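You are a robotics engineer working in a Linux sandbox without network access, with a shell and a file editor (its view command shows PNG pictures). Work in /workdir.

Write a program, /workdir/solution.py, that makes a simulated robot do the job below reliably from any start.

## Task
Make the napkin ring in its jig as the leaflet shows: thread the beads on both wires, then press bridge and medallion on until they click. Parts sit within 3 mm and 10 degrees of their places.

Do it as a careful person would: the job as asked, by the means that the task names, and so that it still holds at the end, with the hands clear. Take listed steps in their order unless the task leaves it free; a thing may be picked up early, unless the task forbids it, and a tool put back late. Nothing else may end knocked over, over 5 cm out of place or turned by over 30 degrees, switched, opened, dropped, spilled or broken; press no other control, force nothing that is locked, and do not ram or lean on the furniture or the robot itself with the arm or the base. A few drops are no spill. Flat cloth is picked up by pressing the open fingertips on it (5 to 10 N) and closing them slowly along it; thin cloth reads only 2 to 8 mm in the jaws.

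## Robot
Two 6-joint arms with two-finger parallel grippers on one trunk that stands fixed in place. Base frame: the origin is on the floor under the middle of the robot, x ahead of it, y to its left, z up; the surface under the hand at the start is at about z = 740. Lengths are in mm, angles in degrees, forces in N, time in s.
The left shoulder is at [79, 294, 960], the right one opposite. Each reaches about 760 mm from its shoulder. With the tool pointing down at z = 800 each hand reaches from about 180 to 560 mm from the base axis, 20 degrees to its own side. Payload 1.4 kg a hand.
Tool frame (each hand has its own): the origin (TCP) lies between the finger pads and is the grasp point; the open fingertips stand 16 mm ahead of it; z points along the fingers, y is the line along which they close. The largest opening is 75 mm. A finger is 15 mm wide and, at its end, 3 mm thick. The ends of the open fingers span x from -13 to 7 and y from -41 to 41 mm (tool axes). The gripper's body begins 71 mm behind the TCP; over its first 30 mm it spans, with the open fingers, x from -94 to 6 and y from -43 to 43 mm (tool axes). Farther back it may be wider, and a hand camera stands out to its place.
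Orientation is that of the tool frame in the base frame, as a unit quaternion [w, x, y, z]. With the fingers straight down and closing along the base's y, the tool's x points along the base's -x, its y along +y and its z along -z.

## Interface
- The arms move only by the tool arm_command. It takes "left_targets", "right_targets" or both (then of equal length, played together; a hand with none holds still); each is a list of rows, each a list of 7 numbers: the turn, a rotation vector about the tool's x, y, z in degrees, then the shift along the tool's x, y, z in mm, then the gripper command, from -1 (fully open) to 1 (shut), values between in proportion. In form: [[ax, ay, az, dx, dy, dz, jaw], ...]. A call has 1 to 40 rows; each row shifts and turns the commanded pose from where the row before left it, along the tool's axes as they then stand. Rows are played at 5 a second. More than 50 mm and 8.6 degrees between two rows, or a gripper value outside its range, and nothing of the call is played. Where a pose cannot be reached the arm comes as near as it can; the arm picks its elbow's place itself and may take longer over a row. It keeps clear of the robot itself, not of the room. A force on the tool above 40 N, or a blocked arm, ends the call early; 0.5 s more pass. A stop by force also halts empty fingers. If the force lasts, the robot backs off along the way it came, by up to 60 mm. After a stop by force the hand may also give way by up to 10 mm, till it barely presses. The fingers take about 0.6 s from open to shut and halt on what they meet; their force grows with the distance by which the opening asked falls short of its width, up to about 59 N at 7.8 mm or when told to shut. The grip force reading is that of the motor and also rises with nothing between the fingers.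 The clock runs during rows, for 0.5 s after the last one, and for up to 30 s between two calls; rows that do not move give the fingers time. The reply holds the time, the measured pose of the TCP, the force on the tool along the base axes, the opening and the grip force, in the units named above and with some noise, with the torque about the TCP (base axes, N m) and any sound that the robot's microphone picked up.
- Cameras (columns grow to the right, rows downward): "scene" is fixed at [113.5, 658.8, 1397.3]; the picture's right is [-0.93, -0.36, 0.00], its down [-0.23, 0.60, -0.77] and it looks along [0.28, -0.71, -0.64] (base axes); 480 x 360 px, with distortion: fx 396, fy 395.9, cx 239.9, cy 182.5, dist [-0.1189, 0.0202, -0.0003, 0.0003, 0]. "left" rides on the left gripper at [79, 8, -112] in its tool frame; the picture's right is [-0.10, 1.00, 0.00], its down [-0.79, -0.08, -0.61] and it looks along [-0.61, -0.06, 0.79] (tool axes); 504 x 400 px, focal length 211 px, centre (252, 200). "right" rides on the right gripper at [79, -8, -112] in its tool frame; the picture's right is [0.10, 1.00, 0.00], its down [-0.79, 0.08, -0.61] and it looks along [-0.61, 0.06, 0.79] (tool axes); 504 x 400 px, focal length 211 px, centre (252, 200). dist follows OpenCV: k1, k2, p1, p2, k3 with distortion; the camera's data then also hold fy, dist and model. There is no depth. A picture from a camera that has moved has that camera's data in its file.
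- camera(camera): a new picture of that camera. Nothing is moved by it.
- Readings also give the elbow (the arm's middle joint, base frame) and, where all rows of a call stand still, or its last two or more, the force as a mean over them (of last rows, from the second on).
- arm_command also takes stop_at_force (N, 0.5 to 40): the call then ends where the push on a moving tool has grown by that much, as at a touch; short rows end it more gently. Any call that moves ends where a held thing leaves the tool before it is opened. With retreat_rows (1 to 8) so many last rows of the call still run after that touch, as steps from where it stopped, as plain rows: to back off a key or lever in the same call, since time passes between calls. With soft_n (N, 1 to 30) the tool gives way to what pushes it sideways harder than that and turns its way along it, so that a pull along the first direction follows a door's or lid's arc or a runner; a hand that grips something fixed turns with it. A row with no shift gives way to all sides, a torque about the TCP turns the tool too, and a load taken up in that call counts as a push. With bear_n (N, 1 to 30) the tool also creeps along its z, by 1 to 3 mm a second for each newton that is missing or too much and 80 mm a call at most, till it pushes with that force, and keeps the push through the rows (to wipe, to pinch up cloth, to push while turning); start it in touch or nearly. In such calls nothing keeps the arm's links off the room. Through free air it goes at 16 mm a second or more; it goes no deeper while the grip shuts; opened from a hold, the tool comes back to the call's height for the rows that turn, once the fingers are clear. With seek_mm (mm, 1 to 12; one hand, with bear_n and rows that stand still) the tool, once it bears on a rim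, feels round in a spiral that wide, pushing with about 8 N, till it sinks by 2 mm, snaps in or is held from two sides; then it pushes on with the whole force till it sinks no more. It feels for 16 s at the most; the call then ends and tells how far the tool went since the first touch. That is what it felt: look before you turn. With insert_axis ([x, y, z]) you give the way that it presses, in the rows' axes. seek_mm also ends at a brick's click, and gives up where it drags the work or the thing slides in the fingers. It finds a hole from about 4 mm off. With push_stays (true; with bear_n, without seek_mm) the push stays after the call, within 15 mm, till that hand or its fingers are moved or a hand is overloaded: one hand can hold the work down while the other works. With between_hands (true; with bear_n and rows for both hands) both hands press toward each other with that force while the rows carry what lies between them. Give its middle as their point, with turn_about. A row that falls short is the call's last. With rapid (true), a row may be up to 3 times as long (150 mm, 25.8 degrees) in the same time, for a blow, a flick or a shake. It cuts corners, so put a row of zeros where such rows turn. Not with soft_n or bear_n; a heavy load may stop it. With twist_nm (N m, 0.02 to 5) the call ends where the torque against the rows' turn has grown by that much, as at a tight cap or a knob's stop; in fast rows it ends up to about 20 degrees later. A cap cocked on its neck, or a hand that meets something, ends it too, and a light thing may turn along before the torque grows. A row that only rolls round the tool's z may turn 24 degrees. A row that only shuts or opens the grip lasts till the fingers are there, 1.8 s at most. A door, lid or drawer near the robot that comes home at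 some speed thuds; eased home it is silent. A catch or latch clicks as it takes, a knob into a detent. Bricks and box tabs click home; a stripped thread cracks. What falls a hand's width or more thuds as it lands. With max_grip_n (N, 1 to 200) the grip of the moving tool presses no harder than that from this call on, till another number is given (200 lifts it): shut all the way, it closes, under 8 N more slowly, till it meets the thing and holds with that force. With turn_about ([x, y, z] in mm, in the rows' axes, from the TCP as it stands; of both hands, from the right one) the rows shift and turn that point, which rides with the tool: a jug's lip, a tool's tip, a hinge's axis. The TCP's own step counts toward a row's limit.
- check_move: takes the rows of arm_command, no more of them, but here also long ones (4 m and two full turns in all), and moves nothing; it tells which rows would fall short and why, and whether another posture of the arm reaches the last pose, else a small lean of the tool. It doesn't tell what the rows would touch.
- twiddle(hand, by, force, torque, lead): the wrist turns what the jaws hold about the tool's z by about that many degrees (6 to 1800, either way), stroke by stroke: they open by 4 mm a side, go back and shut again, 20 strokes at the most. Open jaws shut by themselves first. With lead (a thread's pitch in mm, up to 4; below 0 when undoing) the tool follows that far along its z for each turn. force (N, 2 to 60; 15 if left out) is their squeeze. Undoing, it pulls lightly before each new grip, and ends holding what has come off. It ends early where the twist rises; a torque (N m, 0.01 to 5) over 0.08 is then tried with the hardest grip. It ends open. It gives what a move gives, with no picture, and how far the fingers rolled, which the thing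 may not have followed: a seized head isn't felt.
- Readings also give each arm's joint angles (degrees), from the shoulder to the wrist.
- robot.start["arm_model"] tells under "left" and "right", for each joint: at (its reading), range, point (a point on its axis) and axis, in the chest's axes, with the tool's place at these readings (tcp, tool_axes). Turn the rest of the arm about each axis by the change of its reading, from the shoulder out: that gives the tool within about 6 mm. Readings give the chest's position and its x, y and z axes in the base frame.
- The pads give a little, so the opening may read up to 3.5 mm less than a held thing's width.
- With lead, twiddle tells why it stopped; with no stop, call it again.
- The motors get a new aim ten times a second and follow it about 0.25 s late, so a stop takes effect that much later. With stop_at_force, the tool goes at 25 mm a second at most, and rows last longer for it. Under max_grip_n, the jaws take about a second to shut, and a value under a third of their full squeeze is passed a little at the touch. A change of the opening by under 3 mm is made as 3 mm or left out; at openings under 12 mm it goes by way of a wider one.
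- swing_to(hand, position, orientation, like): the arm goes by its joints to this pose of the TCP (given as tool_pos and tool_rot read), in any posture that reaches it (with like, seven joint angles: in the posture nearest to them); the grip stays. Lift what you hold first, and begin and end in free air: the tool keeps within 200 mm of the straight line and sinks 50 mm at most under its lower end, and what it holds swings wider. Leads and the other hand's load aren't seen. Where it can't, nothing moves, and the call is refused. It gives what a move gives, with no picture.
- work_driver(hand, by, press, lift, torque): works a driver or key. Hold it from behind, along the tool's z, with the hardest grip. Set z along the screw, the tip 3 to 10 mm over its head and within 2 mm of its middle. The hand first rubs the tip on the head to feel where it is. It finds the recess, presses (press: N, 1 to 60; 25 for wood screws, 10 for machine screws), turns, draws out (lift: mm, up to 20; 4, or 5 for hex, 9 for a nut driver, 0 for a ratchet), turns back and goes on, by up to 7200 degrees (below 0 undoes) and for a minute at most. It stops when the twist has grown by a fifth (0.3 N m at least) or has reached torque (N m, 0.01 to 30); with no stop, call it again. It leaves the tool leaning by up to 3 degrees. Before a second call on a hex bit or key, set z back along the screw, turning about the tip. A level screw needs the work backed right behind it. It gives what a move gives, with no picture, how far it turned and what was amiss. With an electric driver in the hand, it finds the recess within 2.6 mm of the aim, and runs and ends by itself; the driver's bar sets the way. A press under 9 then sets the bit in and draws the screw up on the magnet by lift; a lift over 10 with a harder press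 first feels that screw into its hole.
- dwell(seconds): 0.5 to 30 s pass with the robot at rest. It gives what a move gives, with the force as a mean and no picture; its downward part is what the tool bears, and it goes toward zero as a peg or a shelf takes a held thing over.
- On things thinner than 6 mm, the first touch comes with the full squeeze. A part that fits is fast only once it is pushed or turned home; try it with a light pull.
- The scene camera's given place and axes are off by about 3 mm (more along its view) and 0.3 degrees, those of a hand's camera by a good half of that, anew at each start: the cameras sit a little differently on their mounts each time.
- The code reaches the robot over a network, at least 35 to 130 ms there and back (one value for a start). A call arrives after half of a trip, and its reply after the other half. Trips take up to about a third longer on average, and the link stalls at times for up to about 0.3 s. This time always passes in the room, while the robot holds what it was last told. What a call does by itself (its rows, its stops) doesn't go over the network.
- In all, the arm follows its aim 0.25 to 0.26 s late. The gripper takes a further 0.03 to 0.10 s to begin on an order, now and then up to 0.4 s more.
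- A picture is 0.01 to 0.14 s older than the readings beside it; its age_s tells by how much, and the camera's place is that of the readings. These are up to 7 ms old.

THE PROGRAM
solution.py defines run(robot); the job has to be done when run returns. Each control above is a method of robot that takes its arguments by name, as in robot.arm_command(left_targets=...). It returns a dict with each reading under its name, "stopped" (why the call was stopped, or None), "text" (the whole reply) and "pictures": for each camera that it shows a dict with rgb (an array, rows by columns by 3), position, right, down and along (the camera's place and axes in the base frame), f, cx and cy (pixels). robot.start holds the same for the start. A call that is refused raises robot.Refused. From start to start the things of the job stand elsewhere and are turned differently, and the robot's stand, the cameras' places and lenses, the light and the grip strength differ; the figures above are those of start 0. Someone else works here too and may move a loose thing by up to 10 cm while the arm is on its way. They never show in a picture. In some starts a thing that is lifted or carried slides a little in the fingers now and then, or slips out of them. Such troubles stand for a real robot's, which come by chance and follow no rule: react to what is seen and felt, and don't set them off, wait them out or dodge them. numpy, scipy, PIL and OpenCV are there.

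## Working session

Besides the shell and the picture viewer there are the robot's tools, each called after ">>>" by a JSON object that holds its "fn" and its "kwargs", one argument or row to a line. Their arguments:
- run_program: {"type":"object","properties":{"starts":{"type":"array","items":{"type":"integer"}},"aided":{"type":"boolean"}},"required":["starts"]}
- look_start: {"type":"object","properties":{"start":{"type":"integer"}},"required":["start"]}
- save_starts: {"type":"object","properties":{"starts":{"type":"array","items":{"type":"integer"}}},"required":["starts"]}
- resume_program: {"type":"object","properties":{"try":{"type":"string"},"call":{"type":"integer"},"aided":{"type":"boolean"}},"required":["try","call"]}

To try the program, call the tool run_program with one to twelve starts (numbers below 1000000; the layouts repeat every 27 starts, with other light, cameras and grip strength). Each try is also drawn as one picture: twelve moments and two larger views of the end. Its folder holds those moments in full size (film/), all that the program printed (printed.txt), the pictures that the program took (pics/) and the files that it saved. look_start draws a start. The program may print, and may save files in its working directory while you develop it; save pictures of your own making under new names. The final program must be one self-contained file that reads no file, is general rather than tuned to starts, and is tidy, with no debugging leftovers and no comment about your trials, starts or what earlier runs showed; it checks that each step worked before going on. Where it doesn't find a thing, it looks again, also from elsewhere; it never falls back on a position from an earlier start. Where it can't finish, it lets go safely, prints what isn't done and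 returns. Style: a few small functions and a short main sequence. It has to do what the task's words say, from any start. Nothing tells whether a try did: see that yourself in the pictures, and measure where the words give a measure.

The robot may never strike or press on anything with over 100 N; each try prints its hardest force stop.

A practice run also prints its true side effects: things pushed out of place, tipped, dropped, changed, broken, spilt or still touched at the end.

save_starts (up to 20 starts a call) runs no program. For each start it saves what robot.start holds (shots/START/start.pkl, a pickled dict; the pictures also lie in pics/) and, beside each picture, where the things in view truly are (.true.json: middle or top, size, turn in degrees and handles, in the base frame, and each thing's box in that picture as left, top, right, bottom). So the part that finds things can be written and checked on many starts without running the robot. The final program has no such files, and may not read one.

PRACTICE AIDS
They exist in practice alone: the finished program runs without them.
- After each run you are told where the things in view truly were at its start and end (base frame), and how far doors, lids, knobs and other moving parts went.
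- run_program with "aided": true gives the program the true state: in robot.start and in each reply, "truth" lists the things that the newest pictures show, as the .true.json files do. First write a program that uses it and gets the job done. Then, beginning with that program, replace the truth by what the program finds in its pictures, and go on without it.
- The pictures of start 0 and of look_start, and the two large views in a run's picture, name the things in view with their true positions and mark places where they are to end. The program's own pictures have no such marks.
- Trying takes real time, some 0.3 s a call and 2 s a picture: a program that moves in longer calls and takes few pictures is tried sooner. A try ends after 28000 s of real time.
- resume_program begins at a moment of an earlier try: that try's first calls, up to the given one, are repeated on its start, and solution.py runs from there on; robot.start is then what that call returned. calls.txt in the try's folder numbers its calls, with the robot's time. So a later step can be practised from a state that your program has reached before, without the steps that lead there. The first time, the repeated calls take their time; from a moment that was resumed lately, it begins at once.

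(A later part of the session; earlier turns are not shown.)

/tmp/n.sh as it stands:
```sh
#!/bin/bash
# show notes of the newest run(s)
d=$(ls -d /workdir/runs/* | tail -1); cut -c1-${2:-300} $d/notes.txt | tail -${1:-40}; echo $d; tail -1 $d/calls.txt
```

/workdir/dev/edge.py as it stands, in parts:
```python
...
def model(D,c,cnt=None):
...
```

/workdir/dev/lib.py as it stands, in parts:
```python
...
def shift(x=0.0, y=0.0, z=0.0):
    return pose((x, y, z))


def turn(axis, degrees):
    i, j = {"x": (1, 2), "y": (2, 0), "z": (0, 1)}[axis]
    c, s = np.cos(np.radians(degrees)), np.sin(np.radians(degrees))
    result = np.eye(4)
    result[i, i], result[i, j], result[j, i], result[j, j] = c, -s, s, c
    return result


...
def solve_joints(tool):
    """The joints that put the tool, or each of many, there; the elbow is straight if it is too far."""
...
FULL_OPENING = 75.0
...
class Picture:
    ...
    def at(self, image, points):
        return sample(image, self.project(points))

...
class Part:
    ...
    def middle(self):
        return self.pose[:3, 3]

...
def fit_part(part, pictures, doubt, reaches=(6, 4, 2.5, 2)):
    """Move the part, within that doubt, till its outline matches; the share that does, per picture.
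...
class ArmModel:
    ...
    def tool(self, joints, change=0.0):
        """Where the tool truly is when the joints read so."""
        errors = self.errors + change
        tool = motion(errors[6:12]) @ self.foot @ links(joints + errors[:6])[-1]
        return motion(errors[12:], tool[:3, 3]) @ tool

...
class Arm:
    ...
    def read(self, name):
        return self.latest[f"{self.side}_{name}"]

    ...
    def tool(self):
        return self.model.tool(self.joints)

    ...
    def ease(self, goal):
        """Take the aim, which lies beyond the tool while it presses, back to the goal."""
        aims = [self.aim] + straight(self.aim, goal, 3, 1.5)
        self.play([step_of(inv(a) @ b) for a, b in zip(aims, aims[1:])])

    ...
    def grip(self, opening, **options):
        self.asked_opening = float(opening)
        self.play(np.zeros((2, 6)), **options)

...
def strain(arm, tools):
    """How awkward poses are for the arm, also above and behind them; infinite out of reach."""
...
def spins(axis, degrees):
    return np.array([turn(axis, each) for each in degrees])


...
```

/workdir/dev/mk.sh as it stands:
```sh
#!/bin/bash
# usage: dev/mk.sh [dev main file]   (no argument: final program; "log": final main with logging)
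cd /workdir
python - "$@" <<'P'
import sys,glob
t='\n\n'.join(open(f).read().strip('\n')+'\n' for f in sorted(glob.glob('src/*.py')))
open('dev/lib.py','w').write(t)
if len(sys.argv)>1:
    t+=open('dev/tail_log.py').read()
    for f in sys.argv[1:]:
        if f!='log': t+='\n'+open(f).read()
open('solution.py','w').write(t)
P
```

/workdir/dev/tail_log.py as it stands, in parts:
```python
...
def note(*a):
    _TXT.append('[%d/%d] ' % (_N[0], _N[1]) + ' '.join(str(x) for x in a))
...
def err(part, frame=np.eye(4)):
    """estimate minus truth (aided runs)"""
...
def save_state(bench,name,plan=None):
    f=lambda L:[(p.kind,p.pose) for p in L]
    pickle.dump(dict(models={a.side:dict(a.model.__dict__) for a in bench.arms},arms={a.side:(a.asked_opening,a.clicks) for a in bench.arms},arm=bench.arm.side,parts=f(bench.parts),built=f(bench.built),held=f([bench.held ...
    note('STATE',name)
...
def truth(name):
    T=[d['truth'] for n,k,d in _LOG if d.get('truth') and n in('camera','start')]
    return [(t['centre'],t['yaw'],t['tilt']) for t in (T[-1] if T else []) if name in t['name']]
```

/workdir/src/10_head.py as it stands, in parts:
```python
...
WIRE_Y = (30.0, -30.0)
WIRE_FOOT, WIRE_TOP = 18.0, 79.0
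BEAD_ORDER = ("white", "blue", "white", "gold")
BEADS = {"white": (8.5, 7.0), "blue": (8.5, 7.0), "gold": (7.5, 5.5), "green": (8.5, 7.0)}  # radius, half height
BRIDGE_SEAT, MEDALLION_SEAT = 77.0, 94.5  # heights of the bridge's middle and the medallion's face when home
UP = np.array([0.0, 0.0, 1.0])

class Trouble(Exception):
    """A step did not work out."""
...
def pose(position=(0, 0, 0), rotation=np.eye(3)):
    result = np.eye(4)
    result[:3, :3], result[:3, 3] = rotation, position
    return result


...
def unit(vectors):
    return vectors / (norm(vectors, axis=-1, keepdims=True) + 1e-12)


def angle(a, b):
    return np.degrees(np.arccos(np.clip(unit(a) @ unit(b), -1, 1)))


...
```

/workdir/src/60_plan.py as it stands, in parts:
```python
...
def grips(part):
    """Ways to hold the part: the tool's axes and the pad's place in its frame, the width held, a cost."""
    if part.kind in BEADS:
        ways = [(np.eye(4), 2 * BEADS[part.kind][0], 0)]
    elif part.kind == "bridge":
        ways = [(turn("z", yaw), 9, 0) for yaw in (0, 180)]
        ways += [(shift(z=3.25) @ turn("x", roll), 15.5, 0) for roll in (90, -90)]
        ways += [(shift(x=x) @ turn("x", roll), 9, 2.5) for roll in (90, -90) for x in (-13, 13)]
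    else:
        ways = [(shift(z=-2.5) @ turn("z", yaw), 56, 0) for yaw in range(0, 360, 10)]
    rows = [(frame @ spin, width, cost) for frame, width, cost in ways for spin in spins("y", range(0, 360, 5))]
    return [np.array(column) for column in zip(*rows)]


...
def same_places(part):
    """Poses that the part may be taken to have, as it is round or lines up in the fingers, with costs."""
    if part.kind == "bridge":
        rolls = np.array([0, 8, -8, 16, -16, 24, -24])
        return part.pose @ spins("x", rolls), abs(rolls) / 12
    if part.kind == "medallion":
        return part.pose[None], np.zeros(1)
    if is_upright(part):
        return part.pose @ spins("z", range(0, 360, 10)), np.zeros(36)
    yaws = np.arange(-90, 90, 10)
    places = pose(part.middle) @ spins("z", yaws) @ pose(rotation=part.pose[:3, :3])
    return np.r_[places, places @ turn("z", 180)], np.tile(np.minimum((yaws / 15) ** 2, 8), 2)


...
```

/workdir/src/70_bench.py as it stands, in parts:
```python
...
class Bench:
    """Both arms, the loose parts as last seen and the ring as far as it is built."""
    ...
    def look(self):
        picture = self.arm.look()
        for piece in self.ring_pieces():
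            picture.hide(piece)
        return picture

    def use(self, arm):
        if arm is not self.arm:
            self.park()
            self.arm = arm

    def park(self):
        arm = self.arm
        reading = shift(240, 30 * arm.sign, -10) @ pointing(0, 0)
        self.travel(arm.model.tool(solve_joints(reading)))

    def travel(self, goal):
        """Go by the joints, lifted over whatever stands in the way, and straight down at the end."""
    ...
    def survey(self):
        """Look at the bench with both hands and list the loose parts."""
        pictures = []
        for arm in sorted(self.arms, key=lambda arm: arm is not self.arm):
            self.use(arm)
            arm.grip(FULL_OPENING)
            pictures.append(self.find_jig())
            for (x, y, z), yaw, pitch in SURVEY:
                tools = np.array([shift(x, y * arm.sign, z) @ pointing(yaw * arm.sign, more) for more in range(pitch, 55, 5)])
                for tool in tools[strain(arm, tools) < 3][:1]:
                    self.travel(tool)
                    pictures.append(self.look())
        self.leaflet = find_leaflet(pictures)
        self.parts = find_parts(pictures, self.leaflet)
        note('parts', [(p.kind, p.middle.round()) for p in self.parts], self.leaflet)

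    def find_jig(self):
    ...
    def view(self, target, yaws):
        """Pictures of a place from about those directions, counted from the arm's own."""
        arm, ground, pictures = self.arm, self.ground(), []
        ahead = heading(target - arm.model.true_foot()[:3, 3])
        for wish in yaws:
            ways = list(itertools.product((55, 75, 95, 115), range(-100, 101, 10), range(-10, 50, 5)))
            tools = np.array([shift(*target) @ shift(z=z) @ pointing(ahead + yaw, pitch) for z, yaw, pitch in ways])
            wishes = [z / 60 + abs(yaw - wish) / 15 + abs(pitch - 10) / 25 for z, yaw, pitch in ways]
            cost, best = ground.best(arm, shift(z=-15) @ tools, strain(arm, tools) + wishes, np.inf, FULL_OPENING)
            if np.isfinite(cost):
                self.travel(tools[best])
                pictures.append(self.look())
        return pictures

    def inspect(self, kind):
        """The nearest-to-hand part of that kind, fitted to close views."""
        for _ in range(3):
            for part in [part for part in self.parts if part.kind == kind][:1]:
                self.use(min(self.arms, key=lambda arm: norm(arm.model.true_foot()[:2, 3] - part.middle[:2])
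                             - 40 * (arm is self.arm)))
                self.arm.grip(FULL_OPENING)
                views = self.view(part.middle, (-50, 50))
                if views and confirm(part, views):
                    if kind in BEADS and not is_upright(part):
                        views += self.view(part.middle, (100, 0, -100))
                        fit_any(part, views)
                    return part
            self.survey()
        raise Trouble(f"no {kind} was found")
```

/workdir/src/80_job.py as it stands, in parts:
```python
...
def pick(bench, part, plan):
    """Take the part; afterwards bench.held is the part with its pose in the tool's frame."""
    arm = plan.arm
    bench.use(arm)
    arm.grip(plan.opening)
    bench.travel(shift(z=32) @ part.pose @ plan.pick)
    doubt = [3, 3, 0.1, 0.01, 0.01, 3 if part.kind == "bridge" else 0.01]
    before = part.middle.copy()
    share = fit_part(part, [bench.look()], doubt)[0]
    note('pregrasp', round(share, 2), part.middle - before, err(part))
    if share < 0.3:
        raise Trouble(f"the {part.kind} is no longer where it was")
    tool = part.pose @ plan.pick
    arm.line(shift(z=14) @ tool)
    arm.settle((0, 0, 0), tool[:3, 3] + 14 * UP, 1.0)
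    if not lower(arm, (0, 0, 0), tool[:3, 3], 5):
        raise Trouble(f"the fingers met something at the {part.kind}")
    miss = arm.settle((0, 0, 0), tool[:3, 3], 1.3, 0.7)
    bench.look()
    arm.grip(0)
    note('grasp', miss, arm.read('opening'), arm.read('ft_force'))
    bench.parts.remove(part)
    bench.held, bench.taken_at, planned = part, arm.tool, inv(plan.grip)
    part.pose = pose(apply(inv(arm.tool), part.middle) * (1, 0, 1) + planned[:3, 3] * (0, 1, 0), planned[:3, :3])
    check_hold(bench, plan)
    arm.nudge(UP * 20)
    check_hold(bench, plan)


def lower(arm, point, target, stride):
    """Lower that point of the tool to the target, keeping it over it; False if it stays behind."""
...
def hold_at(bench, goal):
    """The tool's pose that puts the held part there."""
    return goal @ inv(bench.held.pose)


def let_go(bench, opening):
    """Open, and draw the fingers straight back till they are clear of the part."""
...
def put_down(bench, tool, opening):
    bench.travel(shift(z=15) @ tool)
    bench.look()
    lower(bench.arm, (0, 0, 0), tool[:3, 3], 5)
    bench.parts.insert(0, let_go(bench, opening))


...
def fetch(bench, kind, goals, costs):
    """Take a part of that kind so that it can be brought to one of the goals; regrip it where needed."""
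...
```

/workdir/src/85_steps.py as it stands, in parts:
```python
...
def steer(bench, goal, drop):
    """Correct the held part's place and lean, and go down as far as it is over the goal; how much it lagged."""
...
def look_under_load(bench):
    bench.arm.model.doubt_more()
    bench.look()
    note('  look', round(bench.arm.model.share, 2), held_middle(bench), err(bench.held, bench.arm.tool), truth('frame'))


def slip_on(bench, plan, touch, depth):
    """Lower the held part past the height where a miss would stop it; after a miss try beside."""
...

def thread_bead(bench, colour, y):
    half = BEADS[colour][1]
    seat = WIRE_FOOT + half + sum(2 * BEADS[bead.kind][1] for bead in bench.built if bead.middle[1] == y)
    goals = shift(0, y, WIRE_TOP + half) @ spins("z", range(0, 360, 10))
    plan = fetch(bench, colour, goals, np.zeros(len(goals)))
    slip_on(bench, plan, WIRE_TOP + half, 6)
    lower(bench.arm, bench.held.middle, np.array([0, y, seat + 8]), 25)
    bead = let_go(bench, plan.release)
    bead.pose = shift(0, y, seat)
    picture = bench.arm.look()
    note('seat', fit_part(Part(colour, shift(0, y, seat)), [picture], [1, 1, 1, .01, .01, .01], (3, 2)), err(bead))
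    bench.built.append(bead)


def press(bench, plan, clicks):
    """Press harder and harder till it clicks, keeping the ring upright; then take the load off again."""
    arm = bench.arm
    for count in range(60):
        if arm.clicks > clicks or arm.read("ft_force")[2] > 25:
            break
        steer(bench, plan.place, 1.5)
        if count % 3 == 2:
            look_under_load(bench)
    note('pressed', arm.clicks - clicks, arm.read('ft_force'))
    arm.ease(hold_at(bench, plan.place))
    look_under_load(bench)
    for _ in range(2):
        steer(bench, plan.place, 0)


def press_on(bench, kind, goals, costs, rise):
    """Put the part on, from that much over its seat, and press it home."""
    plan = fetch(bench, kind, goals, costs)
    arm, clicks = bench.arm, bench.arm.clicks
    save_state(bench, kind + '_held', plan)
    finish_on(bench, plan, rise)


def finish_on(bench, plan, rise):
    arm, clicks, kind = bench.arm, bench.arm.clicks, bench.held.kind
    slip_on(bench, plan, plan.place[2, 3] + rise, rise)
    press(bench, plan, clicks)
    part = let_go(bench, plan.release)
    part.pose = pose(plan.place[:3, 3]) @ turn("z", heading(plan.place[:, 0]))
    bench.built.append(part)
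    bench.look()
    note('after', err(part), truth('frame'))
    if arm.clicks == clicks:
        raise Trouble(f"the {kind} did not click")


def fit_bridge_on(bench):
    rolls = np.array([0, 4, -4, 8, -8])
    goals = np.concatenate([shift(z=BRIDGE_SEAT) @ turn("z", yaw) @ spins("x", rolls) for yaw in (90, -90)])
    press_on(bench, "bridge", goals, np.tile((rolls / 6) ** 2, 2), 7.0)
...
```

```bash
/tmp/n.sh 100 170
```

```text
[50/61]    steer 1.5 [ 0.73  0.43 80.27] [-0.5   0.36 -0.05] [-0.3, -2.6, 3.3]
[50/62]   look 0.55 [ 1.11 -0.59 80.35] ERR [-1.7 -0.6 -0.7] tilt 8 yaw 89 [([526.0, 50.0, 785.0], -90.0, 2)]
[51/63]    steer 0.7 [ 0.72 -0.58 80.17] [-0.15  0.23  0.31] [0.2, -1.5, 3.5]
[52/64]    steer 1.2 [ 0.31 -0.5  80.15] [-0.27  0.35  0.32] [0.3, -0.8, 3.5]
[53/65]    steer 1.5 [-0.18 -0.45 79.54] [-0.15  0.24  0.31] [1.2, -0.9, 3.4]
[53/66]   look 0.55 [-0.23 -0.38 79.53] ERR [-2.  -0.4 -1.5] tilt 7 yaw 90 [([525.0, 50.0, 785.0], -90.0, 1)]
[54/67]    steer 1.5 [-0.06 -0.24 78.69] [-0.16  0.23 -0.04] [0.7, -0.6, 2.8]
[55/68]    steer 1.5 [-0.53 -0.52 78.13] [ 0.02 -0.05  0.13] [1.6, 0.1, 4.2]
[56/69]    steer 1.4 [-0.33 -0.23 76.93] [-0.1   0.17  0.02] [0.3, -1.6, 5.1]
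[56/70]   look 0.57 [-0.05 -0.62 77.31] ERR [-1.8 -0.6 -1.7] tilt 7 yaw 90 [([525.0, 50.0, 785.0], -90.0, 1)]
[57/71]    steer 1.5 [ 0.27 -0.23 76.94] [-0.12  0.26  0.13] [1.6, -0.3, 4.5]
[58/72]    steer 1.5 [-0.13 -0.35 76.95] [-0.23  0.48  0.24] [1.3, -1.8, 4.3]
[59/73]    steer 1.5 [ 0.17 -0.31 76.83] [-0.34  0.49  0.36] [0.1, -3.9, 5.9]
[59/74]   look 0.6 [ 0.58 -0.41 76.78] ERR [-1.2 -0.4 -1.2] tilt 7 yaw 90 [([526.0, 50.0, 785.0], -90.0, 2)]
[60/75]    steer 1.5 [ 0.58 -0.15 76.48] [-0.21  0.52  0.36] [1.8, -0.8, 7.1]
[61/76]    steer 1.5 [ 0.35 -0.14 76.54] [-0.1   0.52  0.47] [2.4, 0.1, 4.3]
[62/77]    steer 1.5 [ 0.26 -0.45 76.12] [-0.15  0.24  0.41] [0.5, -1.6, 6.9]
[62/78]   look 0.61 [ 0.83 -0.36 76.29] ERR [-1.  -0.4 -1.7] tilt 7 yaw 90 [([525.0, 50.0, 785.0], -90.0, 1)]
[63/79]    steer 1.2 [ 0.92 -0.05 76.37] [-0.15  0.5  -0.04] [1.4, -0.1, 6.8]
[64/80]    steer 1.2 [ 0.42 -0.27 76.07] [-0.26  0.39 -0.04] [2.0, 0.5, 6.8]
[65/81]    steer 1.5 [ 0.23 -0.18 76.  ] [-0.31  0.34  0.02] [1.3, -0.9, 7.4]
[65/82]   look 0.59 [ 0.25 -0.38 76.16] ERR [-0.6 -0.4 -1.8] tilt 8 yaw 90 [([525.0, 50.0, 785.0], -90.0, 1)]
[66/83]    steer 1.5 [ 0.63 -0.21 76.02] [-0.21  0.49  0.07] [1.0, -1.8, 7.0]
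[67/84]    steer 1.5 [ 0.34 -0.27 75.83] [-0.09  0.26  0.18] [1.7, 0.1, 7.8]
[68/85]    steer 1.5 [-0.17  0.11 75.82] [-0.26  0.32  0.01] [2.7, -0.8, 7.2]
[68/86]   look 0.59 [ 0.38 -0.1  75.49] ERR [-0.4 -0.1 -2.5] tilt 8 yaw 90 [([525.0, 50.0, 784.0], -90.0, 0)]
[69/87]    steer 1.5 [ 0.28 -0.21 75.09] [-0.13  0.57  0.25] [1.3, -1.7, 9.8]
[70/88]    steer 1.5 [ 0.36 -0.14 74.96] [-0.13  0.57  0.25] [1.4, -2.2, 9.3]
[71/89]    steer 1.5 [ 0.47 -0.1  74.24] [-0.01  0.34  0.36] [1.1, -3.6, 10.0]
[71/90]   look 0.61 [ 0.72  0.09 74.98] ERR [-0.1  0.1 -3. ] tilt 7 yaw 90 [([525.0, 50.0, 784.0], -90.0, 0)]
[72/91]    steer 1.5 [ 0.21  0.   74.85] [-0.    0.49  0.15] [2.6, 1.1, 9.5]
[73/92]    steer 1.5 [-0.29  0.12 74.55] [-0.12  0.27  0.04] [1.3, -1.7, 9.7]
[74/93]    steer 1.5 [-0.7   0.01 73.96] [-0.12  0.26 -0.08] [-0.5, -4.2, 12.0]
[74/94]   look 0.61 [-0.26 -0.17 74.61] ERR [-0.1 -0.2 -2.4] tilt 6 yaw 90 [([525.0, 50.0, 784.0], -90.0, 0)]
[75/95]    steer 1.5 [-0.35 -0.47 74.33] [0.   0.22 0.29] [0.8, -0.7, 11.9]
[76/96]    steer 1.5 [ 0.05 -0.55 74.03] [-0.11  0.33  0.3 ] [-1.0, -2.6, 14.0]
[77/97]    steer 1.5 [-0.44 -0.62 73.82] [-0.    0.33  0.18] [0.6, -0.3, 12.1]
[77/98]   look 0.61 [-1.19 -0.44 75.05] ERR [ 0.  -0.5 -2. ] tilt 6 yaw 90 [([524.0, 50.0, 784.0], -90.0, 1)]
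[78/99]    steer 0.7 [ 0.02 -0.04 74.55] [-0.22  0.25 -0.06] [-0.8, -3.7, 13.8]
[79/100] arm_command STOP None ['heard: snap']
[79/100]    steer 1.5 [ 0.58  0.1  74.81] [-0.11  0.36 -0.06] [0.4, -4.1, 12.4]
[79/100] pressed 1 [0.4, -4.1, 12.4]
[80/102]   look 0.62 [ 2.02 -0.2  74.89] ERR [ 0.2 -0.2 -2.1] tilt 5 yaw 90 [([526.0, 50.0, 785.0], -90.0, 2)]
[81/103]    steer 0.0 [ 1.82 -0.2  75.06] [-0.07  0.56  0.34] [4.7, 2.5, -2.7]
[82/104]    steer 0.0 [ 1.28 -0.02 75.2 ] [-0.14  0.49 -0.17] [4.8, 1.5, -3.1]
[83/105] opened [0.21 0.36 0.42]
[84/106] backed [ -1.7   -1.62 -21.88]
[84/107] after ERR [0. 0. 0.] tilt 3 yaw 90 [([525.0, 50.0, 785.0], -90.0, 0)]
[84/107] STATE bridge
[87/112] inspected medallion [-174.19  -84.82   11.83] [-0. -0.  1.] ERR [-0.2  0.2 -0.2] tilt 0 yaw -167
[87/112] plan 0.9 left w56.0 pad[-2.3  0.   8. ] pick z[ 0.03 -0.5  -0.87] y[1.   0.05 0.  ] q[-47  38 108   7  17  38] | put [ 0.  0. 94.] z[ 0.49 -0.09 -0.87] y[0.17 0.
[90/116] pregrasp 0.7 [ 0.25 -0.47 -0.01] ERR [ 0.1 -0.3 -0.2] tilt 0 yaw -167
[95/122] grasp [ 0.05  0.64 -0.14] 54.4 [0.1, -0.3, 0.4]
[96/123] STATE medallion_held
[97/125]   look 0.89 [ -3.99  -1.42 111.81] ERR [ 0.  -0.4 -1.2] tilt 1 yaw -91 [([525.0, 50.0, 785.0], -90.0, 0)]
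[98/126]    steer 0.0 [ -1.28  -1.3  111.4 ] [0.28 0.14 0.4 ] [-5.5, 3.5, -0.3]
[99/127]    steer 0.0 [ -0.24  -0.99 111.23] [0.38 0.21 0.06] [-4.6, 3.0, -1.0]
[100/128]    steer 1.4 [ -0.81  -0.05 109.77] [0.23 0.   0.14] [-1.8, 0.5, -0.9]
[101/129]    steer 1.8 [  0.38   0.34 109.17] [-0.02 -0.34  0.07] [-2.8, 1.1, -0.7]
[102/130]    steer 2.0 [ -0.55   0.89 105.34] [-0.01 -0.34  0.07] [1.8, -0.7, -0.9]
[103/131]    steer 1.4 [  0.19   0.49 104.02] [-0.37 -0.2   0.1 ] [-1.9, 0.1, 0.4]
[104/132]    steer 2.0 [  0.24   0.63 101.79] [-0.19 -0.07 -0.08] [-4.0, 2.4, 0.5]
[105/133]    steer 2.0 [  0.38  -0.25 101.37] [ 0.05  0.13 -0.03] [-1.3, 1.0, 1.4]
[106/134]    steer 2.0 [ 0.39  0.24 99.37] [ 0.05  0.24 -0.03] [-0.3, 0.4, 0.1]
[107/135]    steer 2.0 [ 0.9   0.24 97.56] [ 0.06  0.24 -0.03] [0.3, 0.8, 0.9]
[108/136]    steer 1.6 [ 0.05 -0.6  94.99] [ 0.06  0.24 -0.02] [2.6, -1.7, 0.7]
[109/137]    steer 2.0 [ 1.17 -0.31 94.38] [-0.12 -0.08  0.05] [-2.5, 1.4, 0.7]
[110/138]    steer 0.8 [ 1.17 -0.31 94.38] [-0.1   0.03  0.06] [-2.4, 1.1, 1.1]
[111/139]    steer 0.8 [ 0.7  -0.23 94.37] [-0.1   0.03  0.06] [2.6, -1.1, 2.0]
[112/140]    steer 1.4 [ 1.11  0.1  94.05] [ 0.24  0.11 -0.33] [2.1, -1.1, 3.9]
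[112/141]   look 0.89 [ 1.19 -0.1  94.37] ERR [ 0.2 -0.1 -1.6] tilt 1 yaw -90 [([525.0, 50.0, 785.0], -90.0, 1)]
[113/142]    steer 0.8 [ 1.33  0.   93.76] [ 0.12  0.3  -0.04] [0.1, -1.3, 5.8]
[114/143]    steer 0.6 [ 0.69 -1.33 93.58] [ 0.16  0.41 -0.15] [-3.0, 1.9, 4.2]
[115/144]    steer 0.4 [ 1.21 -0.75 93.47] [-0.01  0.17 -0.08] [0.4, -1.1, 5.1]
[115/145]   look 0.89 [ 1.54 -0.15 93.97] ERR [ 0.6 -0.2 -1. ] tilt 1 yaw -90 [([526.0, 50.0, 785.0], -90.0, 1)]
[116/146]    steer 0.3 [ 1.28 -0.57 93.55] [ 0.1   0.33 -0.08] [-2.7, 1.3, 5.8]
[117/147]    steer 0.5 [ 1.41  0.02 94.09] [ 0.22  0.46 -0.04] [2.7, -2.3, 6.4]
[118/148]    steer 0.5 [ 1.23 -0.63 93.58] [0.18 0.21 0.05] [1.6, -0.4, 5.5]
[118/149]   look 0.89 [ 1.76 -0.21 93.88] ERR [-0.2 -0.2 -1.1] tilt 1 yaw -90 [([526.0, 50.0, 785.0], -90.0, 1)]
[119/150]    steer 0.0 [ 1.77  0.04 93.87] [ 0.07  0.34 -0.1 ] [1.8, -0.9, 6.5]
[120/151]    steer 0.0 [ 0.67 -0.9  94.47] [0.17 0.44 0.04] [-0.5, 0.8, 5.3]
[121/152]    steer 0.9 [ 1.4   0.58 93.81] [0.04 0.34 0.01] [-3.1, 2.1, 4.4]
[121/153]   look 0.89 [ 1.36 -0.23 94.11] ERR [ 0.4 -0.2 -0.9] tilt 1 yaw -90 [([526.0, 50.0, 785.0], -90.0, 0)]
[122/154]    steer 0.6 [ 0.76 -0.94 94.31] [-0.03  0.06 -0.14] [1.3, -0.4, 6.7]
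[123/155]    steer 0.8 [ 1.43 -0.18 94.07] [ 0.05  0.05 -0.  ] [1.1, -1.3, 6.5]
[124/156]    steer 0.5 [ 0.8  -0.19 94.08] [ 0.25  0.37 -0.19] [-1.0, 1.7, 5.3]
[124/157]   look 0.89 [ 0.73 -0.08 94.13] ERR [-0.2 -0.1 -0.9] tilt 1 yaw -90 [([525.0, 50.0, 785.0], -90.0, 0)]
[125/158]    steer 1.4 [ 0.48 -0.57 93.6 ] [ 0.2   0.34 -0.04] [0.8, 0.3, 8.8]
[126/159]    steer 1.4 [ 0.73 -0.93 93.43] [ 0.2   0.49 -0.03] [1.2, 1.2, 8.1]
[127/160]    steer 0.8 [ 1.44 -0.07 93.22] [ 0.07  0.24 -0.07] [-1.5, 0.9, 8.7]
[127/161]   look 0.89 [ 1.72 -0.29 93.68] ERR [-0.2 -0.3 -1.3] tilt 1 yaw -90 [([526.0, 50.0, 784.0], -90.0, 1)]
[128/162] arm_command STOP None ['heard: snap']
[128/162]    steer 0.1 [ 1.22 -0.13 92.83] [ 0.1   0.4  -0.02] [-2.1, 1.2, 6.8]
[128/162] pressed 1 [-2.1, 1.2, 6.8]
[129/164]   look 0.9 [ 1.56  0.28 94.34] ERR [ 0.5  0.3 -1.7] tilt 1 yaw -90 [([526.0, 50.0, 786.0], -90.0, 1)]
[130/165]    steer 0.0 [ 1.04  0.81 93.79] [-0.15 -0.25 -0.17] [4.1, -3.2, 0.6]
[131/166]    steer 0.0 [ 0.57  0.39 93.58] [ 0.13  0.09 -0.21] [2.4, -0.7, 0.7]
[132/167] opened [ 0.17 -0.9   0.03]
[133/168] backed [ -0.17  -0.14 -18.94]
[133/169] after ERR [0.  0.  0.5] tilt 0 yaw -90 [([525.0, 50.0, 785.0], -90.0, 0)]
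/workdir/runs/018_start1
411 541.3 s arm_command
```

```bash
cd /workdir; head -34 runs/018_start1/notes.txt | cut -c1-230 | tail -28; ls runs/018_start1/pics/*.png | wc -l
```

```text
[27/34] inspected bridge [-107.59   38.83    6.3 ] [ 0.51  0.86 -0.01] ERR [-0.1 -0.6  0.3] tilt 90 yaw 150
[27/34] plan 4.4 right w15.5 pad[-1.   3.2 12. ] pick z[ 0.06  0.12 -0.99] y[-0.5  -0.85 -0.13] q[ 52  62  62  48  -3 -98] | put [ 0.  0. 77.] z[ 1.    0.   -0.07] y[-0.07 -0.   -1.  ] q[ 54  70  88 -62  53 -83]
[30/38] pregrasp 0.75 [ 0.27 -0.23 -0.01] ERR [ 0.2 -0.8  0.3] tilt 90 yaw 150
[35/44] grasp [ 0.17 -0.29  0.22] 15.0 [-0.3, -0.6, 1.6]
[36/45] STATE bridge_held
[37/47]   look 0.6 [-0.38 -1.66 92.94] ERR [-1.2 -0.6 -1.1] tilt 10 yaw 89 [([525.0, 50.0, 785.0], -90.0, 0)]
[38/48]    steer 0.2 [-0.08 -0.1  93.63] [ 0.52 -0.12 -0.03] [-0.6, -2.6, 1.2]
[39/49]    steer 2.0 [-0.08 -0.35 92.03] [-0.11 -0.06 -0.06] [-1.4, -1.3, 1.7]
[40/50]    steer 2.0 [-0.47  0.23 89.32] [ 0.06 -0.12 -0.01] [-1.2, -1.6, 1.5]
[41/51]    steer 2.0 [ 0.25  0.01 87.35] [ 0.06 -0.23 -0.12] [-0.7, -0.9, 0.7]
[42/52]    steer 2.0 [ 1.06 -0.02 86.06] [-0.11 -0.06 -0.06] [-0.6, -0.9, 0.7]
[43/53]    steer 1.4 [ 0.16  0.4  85.66] [-0.11  0.05  0.05] [-0.1, 0.6, 0.9]
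[44/54]    steer 2.0 [-0.23 -0.37 82.57] [-0.23  0.05 -0.06] [-0.1, -2.0, 1.1]
[45/55]    steer 2.0 [-0.22 -0.57 81.39] [-0.05 -0.01 -0.01] [-1.0, -2.0, 1.3]
[46/56]    steer 2.0 [ 0.11  0.2  80.41] [-0.23  0.05 -0.06] [-1.3, -2.3, 2.8]
[47/57]    steer 2.0 [ 0.72  0.25 80.05] [ 0.06  0.33 -0.02] [-0.5, -0.7, 3.5]
[47/58]   look 0.56 [ 1.16 -0.5  80.75] ERR [-1.7 -0.5 -1.3] tilt 8 yaw 89 [([526.0, 50.0, 785.0], -90.0, 2)]
[48/59]    steer 0.7 [ 0.65 -0.43 81.03] [-0.19  0.65  0.45] [2.0, 1.4, 0.1]
[49/60]    steer 1.4 [ 0.25 -0.2  80.91] [-0.6   0.48  0.18] [2.4, 0.4, 1.1]
[50/61]    steer 1.5 [ 0.73  0.43 80.27] [-0.5   0.36 -0.05] [-0.3, -2.6, 3.3]
[50/62]   look 0.55 [ 1.11 -0.59 80.35] ERR [-1.7 -0.6 -0.7] tilt 8 yaw 89 [([526.0, 50.0, 785.0], -90.0, 2)]
[51/63]    steer 0.7 [ 0.72 -0.58 80.17] [-0.15  0.23  0.31] [0.2, -1.5, 3.5]
[52/64]    steer 1.2 [ 0.31 -0.5  80.15] [-0.27  0.35  0.32] [0.3, -0.8, 3.5]
[53/65]    steer 1.5 [-0.18 -0.45 79.54] [-0.15  0.24  0.31] [1.2, -0.9, 3.4]
[53/66]   look 0.55 [-0.23 -0.38 79.53] ERR [-2.  -0.4 -1.5] tilt 7 yaw 90 [([525.0, 50.0, 785.0], -90.0, 1)]
[54/67]    steer 1.5 [-0.06 -0.24 78.69] [-0.16  0.23 -0.04] [0.7, -0.6, 2.8]
[55/68]    steer 1.5 [-0.53 -0.52 78.13] [ 0.02 -0.05  0.13] [1.6, 0.1, 4.2]
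[56/69]    steer 1.4 [-0.33 -0.23 76.93] [-0.1   0.17  0.02] [0.3, -1.6, 5.1]
36
```

```bash
cd /workdir && python - <<'E'
p='src/60_plan.py';s=open(p).read()
s=s.replace('''        ways += [(shift(z=3.25) @ turn("x", roll), 15.5, 0) for roll in (90, -90)]
''','''        ways += [(shift(z=3.25) @ turn("x", roll + off), 15.5, abs(off) / 7) for roll in (90, -90) for off in (0, 7, -7)]
''')
s=s.replace('abs(rolls) / 12','abs(rolls) / 3')
open(p,'w').write(s)
E
dev/mk.sh; cat dev/t_plan.py; cd dev; time python t_plan.py bridge 2>&1 | cut -c1-200
```

```text
import sys,time,json; sys.path.insert(0,'/workdir/dev')
from off import *
exec(open('dev/tail_log.py').read().split('def show')[1].join(['def show','']))
class R: pass
def synth(s):
    T={}
    for f in glob.glob(f'/workdir/shots/{s}/pics/*.true.json'):
        for t in json.load(open(f))['things']: T[(t['name'],tuple(t['centre']))]=t
    c=np.array([t for t in T.values() if 'frame' in t['name']][0]['centre']);c[2]=740
    r=R();r.start=pickle.load(open(f'/workdir/shots/{s}/start.pkl','rb'));b=Bench(r);b.leaflet=np.array([0,178. if s not in(25,19,7) else 195])
    for a in b.arms: a.model.errors[6:9]=WORK_MIDDLE[:3,3]-c
    for t in T.values():
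        if t['name'] not in KIND: continue
        k=KIND[t['name']];P=pose(np.array(t['centre'])-c)
        if k=='medallion': P=P@turn('z',t['yaw'])@turn('x',t['tilt'])@turn('z',90)@shift(z=6)
        elif k=='bridge': P=P@turn('z',t['yaw'])@turn('x',t['tilt'])@shift(z=-3)
        else: P=P@turn('z',t['yaw'])@turn('y',min(t['tilt'],180-t['tilt']))
        p=Part(k,P)
        if k=='bridge': p.rest()
        b.parts.append(p)
    return b,c
if __name__=='__main__':
  kinds=sys.argv[1].split(',')
  for s in map(int,sys.argv[2:] or range(27)):
    b,c=synth(s)
    for kind in('bead','bridge','medallion'):
      for f in [p for p in b.parts if p.kind==kind or kind=='bead' and p.kind in BEAD_ORDER]:
        for rep in range(4):
          if kind not in kinds: break
          t0=time.time()
          if f.kind in BEADS: G=shift(0,30,89)@spins('z',range(0,360,10));C=np.zeros(36)
          elif f.kind=='bridge': G=np.array([shift(0,0,77)@turn('z',y)@turn('x',r) for y in(90,-90) for r in(0,4,-4,8,-8)]);C=np.array([0,.44,.44,1.8,1.8]*2)
          else: G=shift(0,0,94.5)[None];C=np.zeros(1)
          try: pl,direct=choose_plan(b,f,G,C,(4.5,6,9,12)[rep])
          except Trouble as e: print(s,f.kind,f.middle,e);break
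          tag='' if direct else 'REGRIP'
          if f.kind not in BEADS or tag or pl.cost>3.5: print(s,f.kind,f.middle.round().astype(int),'%.0fs c%.1f'%(time.time()-t0,pl.cost),tag,('g%d '%(pl.opening-pl.width)+show(f,pl)).replace('  ',' ').replace('  ',' ').replace('[ ','['))
          if direct: break
          f.pose=pl.place.copy()
          if f.kind in BEADS and angle(f.pose[:3,2]*np.sign(f.pose[2,2]),UP)<25: f.pose=pose(f.middle)
          f.rest()
        b.parts.remove(f)
      if kind=='bead': b.built=[Part('white',shift(0,y,z)) for y in WIRE_Y for z in(25,39,53,64)]
      if kind=='bridge': b.built.append(Part('bridge',shift(0,0,76)@turn('z',90)))
0 bridge [-66 -65   6] 0s c3.4  g14 right w15.5 pad[-3.5 3.2 11.2] pick z[-0. 0. -1.] y[-0.77 -0.64 -0. ] q[44 54 78 48 0 -86] | put [0. 0. 77.] z[1. 0. -0.07] y[-0.07 0. -1. ] q[59 67 98 -67 58 -83]
1 bridge [-100   83    6] 1s c8.3  g8 left w9.0 pad[-10.5 -0. 12.3] pick z[0.09 0.01 -1. ] y[-0.07 1. 0. ] q[-23 45 94 36 -2 -27] | put [0. 0. 77.] z[0.99 -0.09 -0.14] y[0.14 -0. 0.99] q[-43 59 118 -7
2 bridge [97 -9  6] 1s c1.2 REGRIP g14 right w15.5 pad[2.5 3.2 12. ] pick z[0.51 0.26 -0.82] y[-0.45 0.89 0. ] q[22 68 54 23 -3 -4] | put [-170. 30. 7.] z[0.41 0.41 -0.82] y[-0.71 0.71 0. ] q[43 31 12
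2 bridge [-170   30    6] 0s c2.8  g14 left w15.5 pad[-1. -3.2 11.2] pick z[-0.06 -0.06 -1. ] y[0.71 -0.71 0. ] q[-51 50 84 45 5 84] | put [0. 0. 77.] z[0.99 -0.09 -0.07] y[0.07 -0. 1. ] q[-53 69 93 -
3 bridge [-153  -29    6] 0s c2.9  g14 right w15.5 pad[-1. 3.2 11.2] pick z[0.06 0.06 -1. ] y[-0.74 0.67 0. ] q[54 58 70 48 1 6] | put [0. 0. 77.] z[0.99 0.09 -0.07] y[-0.07 0. -1. ] q[61 71 88 -61 56
4 bridge [-130   86    6] 1s c5.1  g14 left w15.5 pad[1. -3.2 13.1] pick z[-0.12 -0.02 -0.99] y[0.97 0.19 -0.12] q[-26 37 111 38 4 54] | put [0. 0. 77.] z[0.98 -0. -0.19] y[0.19 -0. 0.98] q[-46 52 132
5 bridge [-186  130    6] 0s c4.1  g14 left w15.5 pad[-3.5 -3.2 11.2] pick z[-0. 0. -1.] y[-0.95 0.33 0. ] q[-37 27 128 25 0 -108] | put [0. 0. 77.] z[1. -0. -0.07] y[0.07 -0. 1. ] q[-59 67 98 -67 -58
6 bridge [101  64   6] 1s c9.3 REGRIP g8 left w9.0 pad[-9.7 0. 17.8] pick z[0.35 0.12 -0.93] y[-0.64 0.76 -0.14] q[-15 72 41 49 -12 -54] | put [-170. 30. 7.] z[0.3 -0.17 -0.94] y[0.5 0.87 0. ] q[-30 2
6 bridge [-170   30    6] 0s c3.8  g14 left w15.5 pad[-3.5 -3.2 13.1] pick z[-0.06 -0.11 -0.99] y[0.5 0.86 -0.12] q[-26 40 104 36 7 4] | put [0. 0. 77.] z[0.98 -0. -0.19] y[0.19 -0. 0.98] q[-40 54 123
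7 bridge [ 140 -149    6] 1s c4.7 REGRIP g14 right w15.5 pad[2.5 -3.2 12.7] pick z[0.11 0.76 -0.64] y[-0.99 0.14 0. ] q[15 78 38 39 -45 -56] | put [-170. 30. 7.] z[0.38 0.66 -0.64] y[-0.87 0.5 0. ] q[
7 bridge [-170   30    6] 0s c4.4  g14 right w15.5 pad[-1. -3.2 12. ] pick z[0.09 0.15 -0.98] y[-0.87 0.5 0. ] q[61 63 60 48 0 1] | put [0. 0. 77.] z[0.98 -0.17 -0.07] y[0.07 -0. 1. ] q[59 66 100 -64 
8 bridge [ 111 -202    6] 1s c4.8  g14 right w15.5 pad[2.5 3.2 12. ] pick z[0.22 0.36 -0.91] y[-0.85 0.53 -0. ] q[13 65 55 41 -17 -42] | put [0. 0. 77.] z[0.9 0.42 -0.13] y[-0.14 0. -0.99] q[53 59 117
9 bridge [88 54  6] 1s c2.2 REGRIP g14 right w15.5 pad[2.5 -3.2 12. ] pick z[0.33 0.47 -0.82] y[-0.82 0.57 0. ] q[29 64 63 22 -15 -22] | put [-110. -10. 7.] z[0.41 0.41 -0.82] y[-0.71 0.71 0. ] q[37 2
9 bridge [-110  -10    6] 0s c3.3  g14 left w15.5 pad[-1. -3.2 11.2] pick z[0.06 0.06 -1. ] y[-0.71 0.71 0. ] q[-46 56 73 51 -5 -91] | put [0. 0. 77.] z[0.99 -0.09 -0.07] y[0.07 -0. 1. ] q[-58 66 102 
10 bridge [71 18  6] 1s c1.6 REGRIP g14 left w15.5 pad[2.5 3.2 12. ] pick z[0.29 0.18 -0.94] y[-0.52 0.86 0. ] q[-27 71 42 56 -17 -57] | put [-170. 30. 7.] z[0.24 -0.24 -0.94] y[0.71 0.71 0. ] q[-42 2
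10 bridge [-170   30    6] 0s c3.8  g14 right w15.5 pad[-3.5 3.2 11.2] pick z[0. -0. -1.] y[0.71 0.71 0. ] q[52 51 83 46 0 97] | put [0. 0. 77.] z[1. 0. -0.07] y[-0.07 0. -1. ] q[59 67 98 -67 58 -83]
11 bridge [  16 -121   16] 0s c3.9  g14 right w15.5 pad[-1. 3.2 11.2] pick z[0.04 0.08 -1. ] y[-0.9 0.44 0. ] q[24 59 64 53 -3 -39] | put [0. 0. 77.] z[0.99 0.09 -0.07] y[-0.07 0. -1. ] q[54 63 114 -8
12 bridge [-165   79    6] 0s c3.3  g14 left w15.5 pad[2.5 3.2 12. ] pick z[0.33 -0.11 -0.94] y[0.31 0.95 0. ] q[-27 35 114 11 -3 -8] | put [0. 0. 77.] z[0.94 0.34 -0.07] y[-0.07 0. -1. ] q[-39 64 107
13 bridge [-119 -185    5] 0s c1.9  g14 right w9.0 pad[2.5 0. 12.7] pick z[0.08 0.33 -0.94] y[-0.97 0.22 0. ] q[9 24 131 17 -18 -66] | put [0. 0. 77.] z[0. 0.34 -0.94] y[-1. 0. 0.] q[29 49 69 52 -17 -
14 bridge [-104 -130    6] 1s c6.8  g14 right w9.0 pad[-10.5 0. 13.8] pick z[0.03 0.08 -1. ] y[-0.93 0.36 0. ] q[37 41 101 33 -3 -32] | put [0. 0. 77.] z[0.99 0.09 -0.07] y[-0.07 0. -1. ] q[58 66 104 
15 bridge [-171  121    6] 0s c3.9  g14 left w15.5 pad[-3.5 -3.2 13.1] pick z[0.04 -0.12 -0.99] y[-0.31 0.94 -0.12] q[-19 25 131 19 6 -37] | put [0. 0. 77.] z[0.98 -0. -0.19] y[0.19 -0. 0.98] q[-50 53
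16 bridge [  -3 -176   16] 0s c3.0  g14 right w15.5 pad[-1. 3.2 12. ] pick z[0.16 -0.07 -0.98] y[0.42 0.91 0. ] q[19 61 61 51 7 44] | put [0. 0. 77.] z[0.98 0.17 -0.07] y[-0.07 0. -1. ] q[52 67 98 -70
17 bridge [-121 -174    6] 0s c2.9  g14 right w15.5 pad[-1. 3.2 11.2] pick z[-0.02 0.09 -1. ] y[-0.98 -0.21 -0. ] q[41 40 104 34 -4 -61] | put [0. 0. 77.] z[0.99 0.09 -0.07] y[-0.07 0. -1. ] q[61 71 8
18 bridge [-153  118    6] 0s c2.8  g14 left w15.5 pad[-3.5 -3.2 11.2] pick z[0. -0. -1.] y[1. -0.03 0. ] q[-46 40 105 35 0 46] | put [0. 0. 77.] z[1. -0. -0.07] y[0.07 -0. 1. ] q[-59 67 98 -67 -58 83
19 bridge [ 116 -134    6] 1s c6.2  g14 right w15.5 pad[2.5 3.3 12.7] pick z[0.39 0.51 -0.77] y[-0.8 0.6 0. ] q[16 72 47 27 -23 -30] | put [0. 0. 77.] z[0.76 0.64 -0.11] y[-0.14 0. -0.99] q[42 60 115 
20 bridge [   4 -115   16] 0s c3.8  g14 right w15.5 pad[-1. 3.2 11.2] pick z[0.05 0.07 -1. ] y[-0.78 0.63 0. ] q[25 58 67 50 -2 -26] | put [0. 0. 77.] z[0.99 0.09 -0.07] y[-0.07 0. -1. ] q[54 63 114 -
21 bridge [ 78 -66   6] 1s c5.5  g14 right w15.5 pad[2.5 -3.2 12. ] pick z[0.33 -0.11 -0.94] y[0.31 0.95 0. ] q[27 71 44 51 14 43] | put [0. 0. 77.] z[0.94 -0.34 -0.07] y[0.07 -0. 1. ] q[54 60 117 -74
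22 bridge [-190   53    6] 0s c3.6  g14 left w15.5 pad[-3.5 3.2 11.2] pick z[-0. -0. -1.] y[0.79 -0.62 0. ] q[-62 48 90 43 0 66] | put [0. 0. 77.] z[1. 0. -0.07] y[-0.07 0. -1. ] q[-56 64 106 -73 -56 
23 bridge [-129  141    6] 2s c12.2  g10 left w15.5 pad[-1. 3.2 13.8] pick z[0.12 -0.09 -0.99] y[0.99 -0.05 0.12] q[-43 32 118 21 -1 51] | put [0. 0. 77.] z[0.99 0.09 -0.12] y[-0.12 0. -0.99] q[-54 58
24 bridge [-141 -171    6] 1s c4.8  g14 right w15.5 pad[-3.5 3.2 13.1] pick z[0.1 0.07 -0.99] y[0.79 0.6 0.12] q[-4 23 135 17 -5 49] | put [0. 0. 77.] z[0.98 0. -0.19] y[-0.19 0. -0.98] q[45 52 133 -7
25 bridge [-150    3    6] 0s c3.0  g14 right w15.5 pad[-1. 3.2 11.2] pick z[-0.05 0.07 -1. ] y[-0.85 -0.53 0. ] q[51 60 65 53 -5 -71] | put [0. 0. 77.] z[0.99 0.09 -0.07] y[-0.07 0. -1. ] q[53 69 93 
26 bridge [ -72 -175   16] 2s c3.9 REGRIP g14 right w9.0 pad[14. -0. 12.3] pick z[-0.03 0.08 -1. ] y[0.94 0.34 0. ] q[9 38 107 36 -5 79] | put [-170. -150. 7.] z[-0.08 -0.02 -1. ] y[-0.26 0.97 0. ] q[
26 bridge [-170 -150    6] 0s c3.4  g14 right w15.5 pad[-3.5 3.2 11.2] pick z[0. 0. -1.] y[-0.26 0.97 -0. ] q[29 31 121 28 0 14] | put [0. 0. 77.] z[1. 0. -0.07] y[-0.07 0. -1. ] q[55 63 110 -77 55 -8
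real	0m20.074s
user	0m19.410s
sys	0m0.693s
```

```bash
cd /workdir && python - <<'E'
p='src/70_bench.py';s=open(p).read()
s=s.replace('''    def use(self, arm):''','''    def look_from(self, tool):
        self.travel(tool)
        if self.arm.asked_opening < FULL_OPENING:
            self.arm.grip(FULL_OPENING)
        return self.look()

    def use(self, arm):''')
s=s.replace('''            arm.grip(FULL_OPENING)
            pictures.append(self.find_jig())''','''            pictures.append(self.find_jig())''')
s=s.replace('''                for tool in tools[strain(arm, tools) < 3][:1]:
                    self.travel(tool)
                    pictures.append(self.look())''','''                pictures += [self.look_from(tool) for tool in tools[strain(arm, tools) < 3][:1]]''')
s=s.replace('''            self.travel(arm.model.tool(solve_joints(reading)))
            picture = self.look()
''','''            picture = self.look_from(arm.model.tool(solve_joints(reading)))
''')
s=s.replace('''                self.travel(tools[best])
                pictures.append(self.look())''','''                pictures.append(self.look_from(tools[best]))''')
s=s.replace('''                self.arm.grip(FULL_OPENING)
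                views =''','''                views =''')
open(p,'w').write(s)

p='src/80_job.py';s=open(p).read()
s=s.replace('''    bench.use(arm)
    arm.grip(plan.opening)
    bench.travel(shift(z=32) @ part.pose @ plan.pick)
''','''    bench.use(arm)
    arm.grip(plan.opening)
    bench.travel(shift(z=32) @ part.pose @ plan.pick)
''')
open(p,'w').write(s)

p='src/85_steps.py';s=open(p).read()
s=s[:s.index('def thread_bead')]+'''def press(bench, plan, clicks):
    """Press harder and harder till it clicks, keeping the ring upright; then take the load off again."""
    arm = bench.arm
    stride = 1.5 + abs(np.sin(np.radians(angle(arm.tool[:3, 2], -UP))))
    for count in range(70):
        if arm.clicks > clicks or arm.read("ft_force")[2] > 26:
            break
        steer(bench, plan.place, stride)
        if count % 4 == 3:
            look_under_load(bench)
    note('pressed', arm.clicks - clicks, count, arm.read('ft_force'))
    arm.ease(hold_at(bench, plan.place))
    look_under_load(bench)
    for _ in range(2):
        steer(bench, plan.place, 0)


def thread_bead(bench, bead):
    half, (_, y, seat) = BEADS[bead.kind][1], bead.middle
    goals = shift(0, y, WIRE_TOP + half) @ spins("z", range(0, 360, 10))
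    plan = fetch(bench, bead.kind, goals, np.zeros(len(goals)))
    slip_on(bench, plan, WIRE_TOP + half, 6)
    lower(bench.arm, bench.held.middle, np.array([0, y, seat + 8]), 25)
    let_go(bench, plan.release)


def press_on(bench, part):
    """Put bridge or medallion on and press it home."""
    goals, costs = part.pose[None], np.zeros(1)
    if part.kind == "bridge":
        rolls = np.array([0, 4, -4, 8, -8])
        goals = np.concatenate([part.pose @ turn("z", yaw) @ spins("x", rolls) for yaw in (0, 180)])
        costs = np.tile((rolls / 6) ** 2, 2)
    plan = fetch(bench, part.kind, goals, costs)
    save_state(bench, part.kind + '_held', plan)
    arm, clicks = bench.arm, bench.arm.clicks
    slip_on(bench, plan, part.middle[2] + RISE[part.kind], RISE[part.kind])
    press(bench, plan, clicks)
    let_go(bench, plan.release)
    if arm.clicks == clicks:
        raise Trouble(f"the {part.kind} did not click")
'''
open(p,'w').write(s)
p='src/10_head.py';s=open(p).read()
s=s.replace('UP = np.array','RISE = {"bridge": 7.0, "medallion": 5.5}  # how much higher they stand where they miss\nUP = np.array')
open(p,'w').write(s)
open('src/90_main.py','w').write('''# ---------------------------------------------------------------- the job

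def ring_parts():
    """The parts in their places, in the leaflet's order."""
    parts, floor = [], WIRE_FOOT
    for colour in BEAD_ORDER:
        parts += [Part(colour, shift(0, y, floor + BEADS[colour][1])) for y in WIRE_Y]
        floor += 2 * BEADS[colour][1]
    return parts + [Part("bridge", shift(z=BRIDGE_SEAT) @ turn("z", 90)), Part("medallion", shift(z=MEDALLION_SEAT))]


def shows_on_ring(picture, part):
    """How well the picture shows the part in its place."""
    if part.kind in BEADS:
        aside = unit(np.cross(picture.eye - part.middle, UP))
        spots = [part.middle + y * aside + z * UP for y in (-5, -3.5, 3.5, 5) for z in (-1, 1, 3)]
        note('   colours', {c: picture.at(picture.like[c], np.array(spots)).mean().round(2).item() for c in BEADS})
        return picture.at(picture.like[part.kind], np.array(spots)).mean()
    seen = Part(part.kind, part.pose)
    share = fit_part(seen, [picture], [2, 2, 2, 2, 2, 2], (5, 3, 2))[0]
    note('   seen', share, seen.middle, err(seen), truth('frame'))
    return share


def is_on(bench, part):
    above = part.middle + (0, 0, max(WIRE_TOP - part.middle[2], 0))
    return any(shows_on_ring(picture, part) > 0.35 for yaw in (0, -50, 50) for picture in bench.view(above, [yaw]))


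def put_back(bench):
    """Set down what the hand still holds where it came from."""
    if bench.held:
        bench.arm.grip(0)
        if bench.arm.read("opening") > 4:
            put_down(bench, bench.taken_at, bench.arm.read("opening") + 12)
    bench.held = None


def build_in(bench, part):
    """Bring the part onto the ring; after a mishap look over the bench and try again."""
    for _ in range(6):
        try:
            (thread_bead if part.kind in BEADS else press_on)(bench, part)
            if is_on(bench, part):
                break
            raise Trouble(f"the {part.kind} is not on the ring")
        except Trouble as trouble:
            note('TROUBLE', trouble)
            print(f"Trying again: {trouble}.")
            put_back(bench)
            if is_on(bench, part):
                break
            bench.survey()
    else:
        raise Trouble(f"the {part.kind} could not be put on")
    bench.built.append(part)
    note('BUILT', part.kind, err(part))
    save_state(bench, 'built%d' % len(bench.built))


def main(robot):
    bench, parts = Bench(robot), ring_parts()
    for bench.arm in bench.arms:
        bench.park()
    bench.survey()
    for part in parts:
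        build_in(bench, part)
    bench.park()
''')
E
dev/mk.sh log; python -c "import solution"; cat > /tmp/g.sh <<'E'
#!/bin/bash
# digest of runs: g.sh pattern
for d in /workdir/runs/$1; do echo "== $d $(tail -1 $d/calls.txt)"; grep -E "${2:-TROUBLE|MISS|REGRIP|pressed|STOP [^N]|Error|thud|seen}" $d/notes.txt | cut -c1-${3:-170}; done
E
chmod +x /tmp/g.sh
```

```text
(no output)
```

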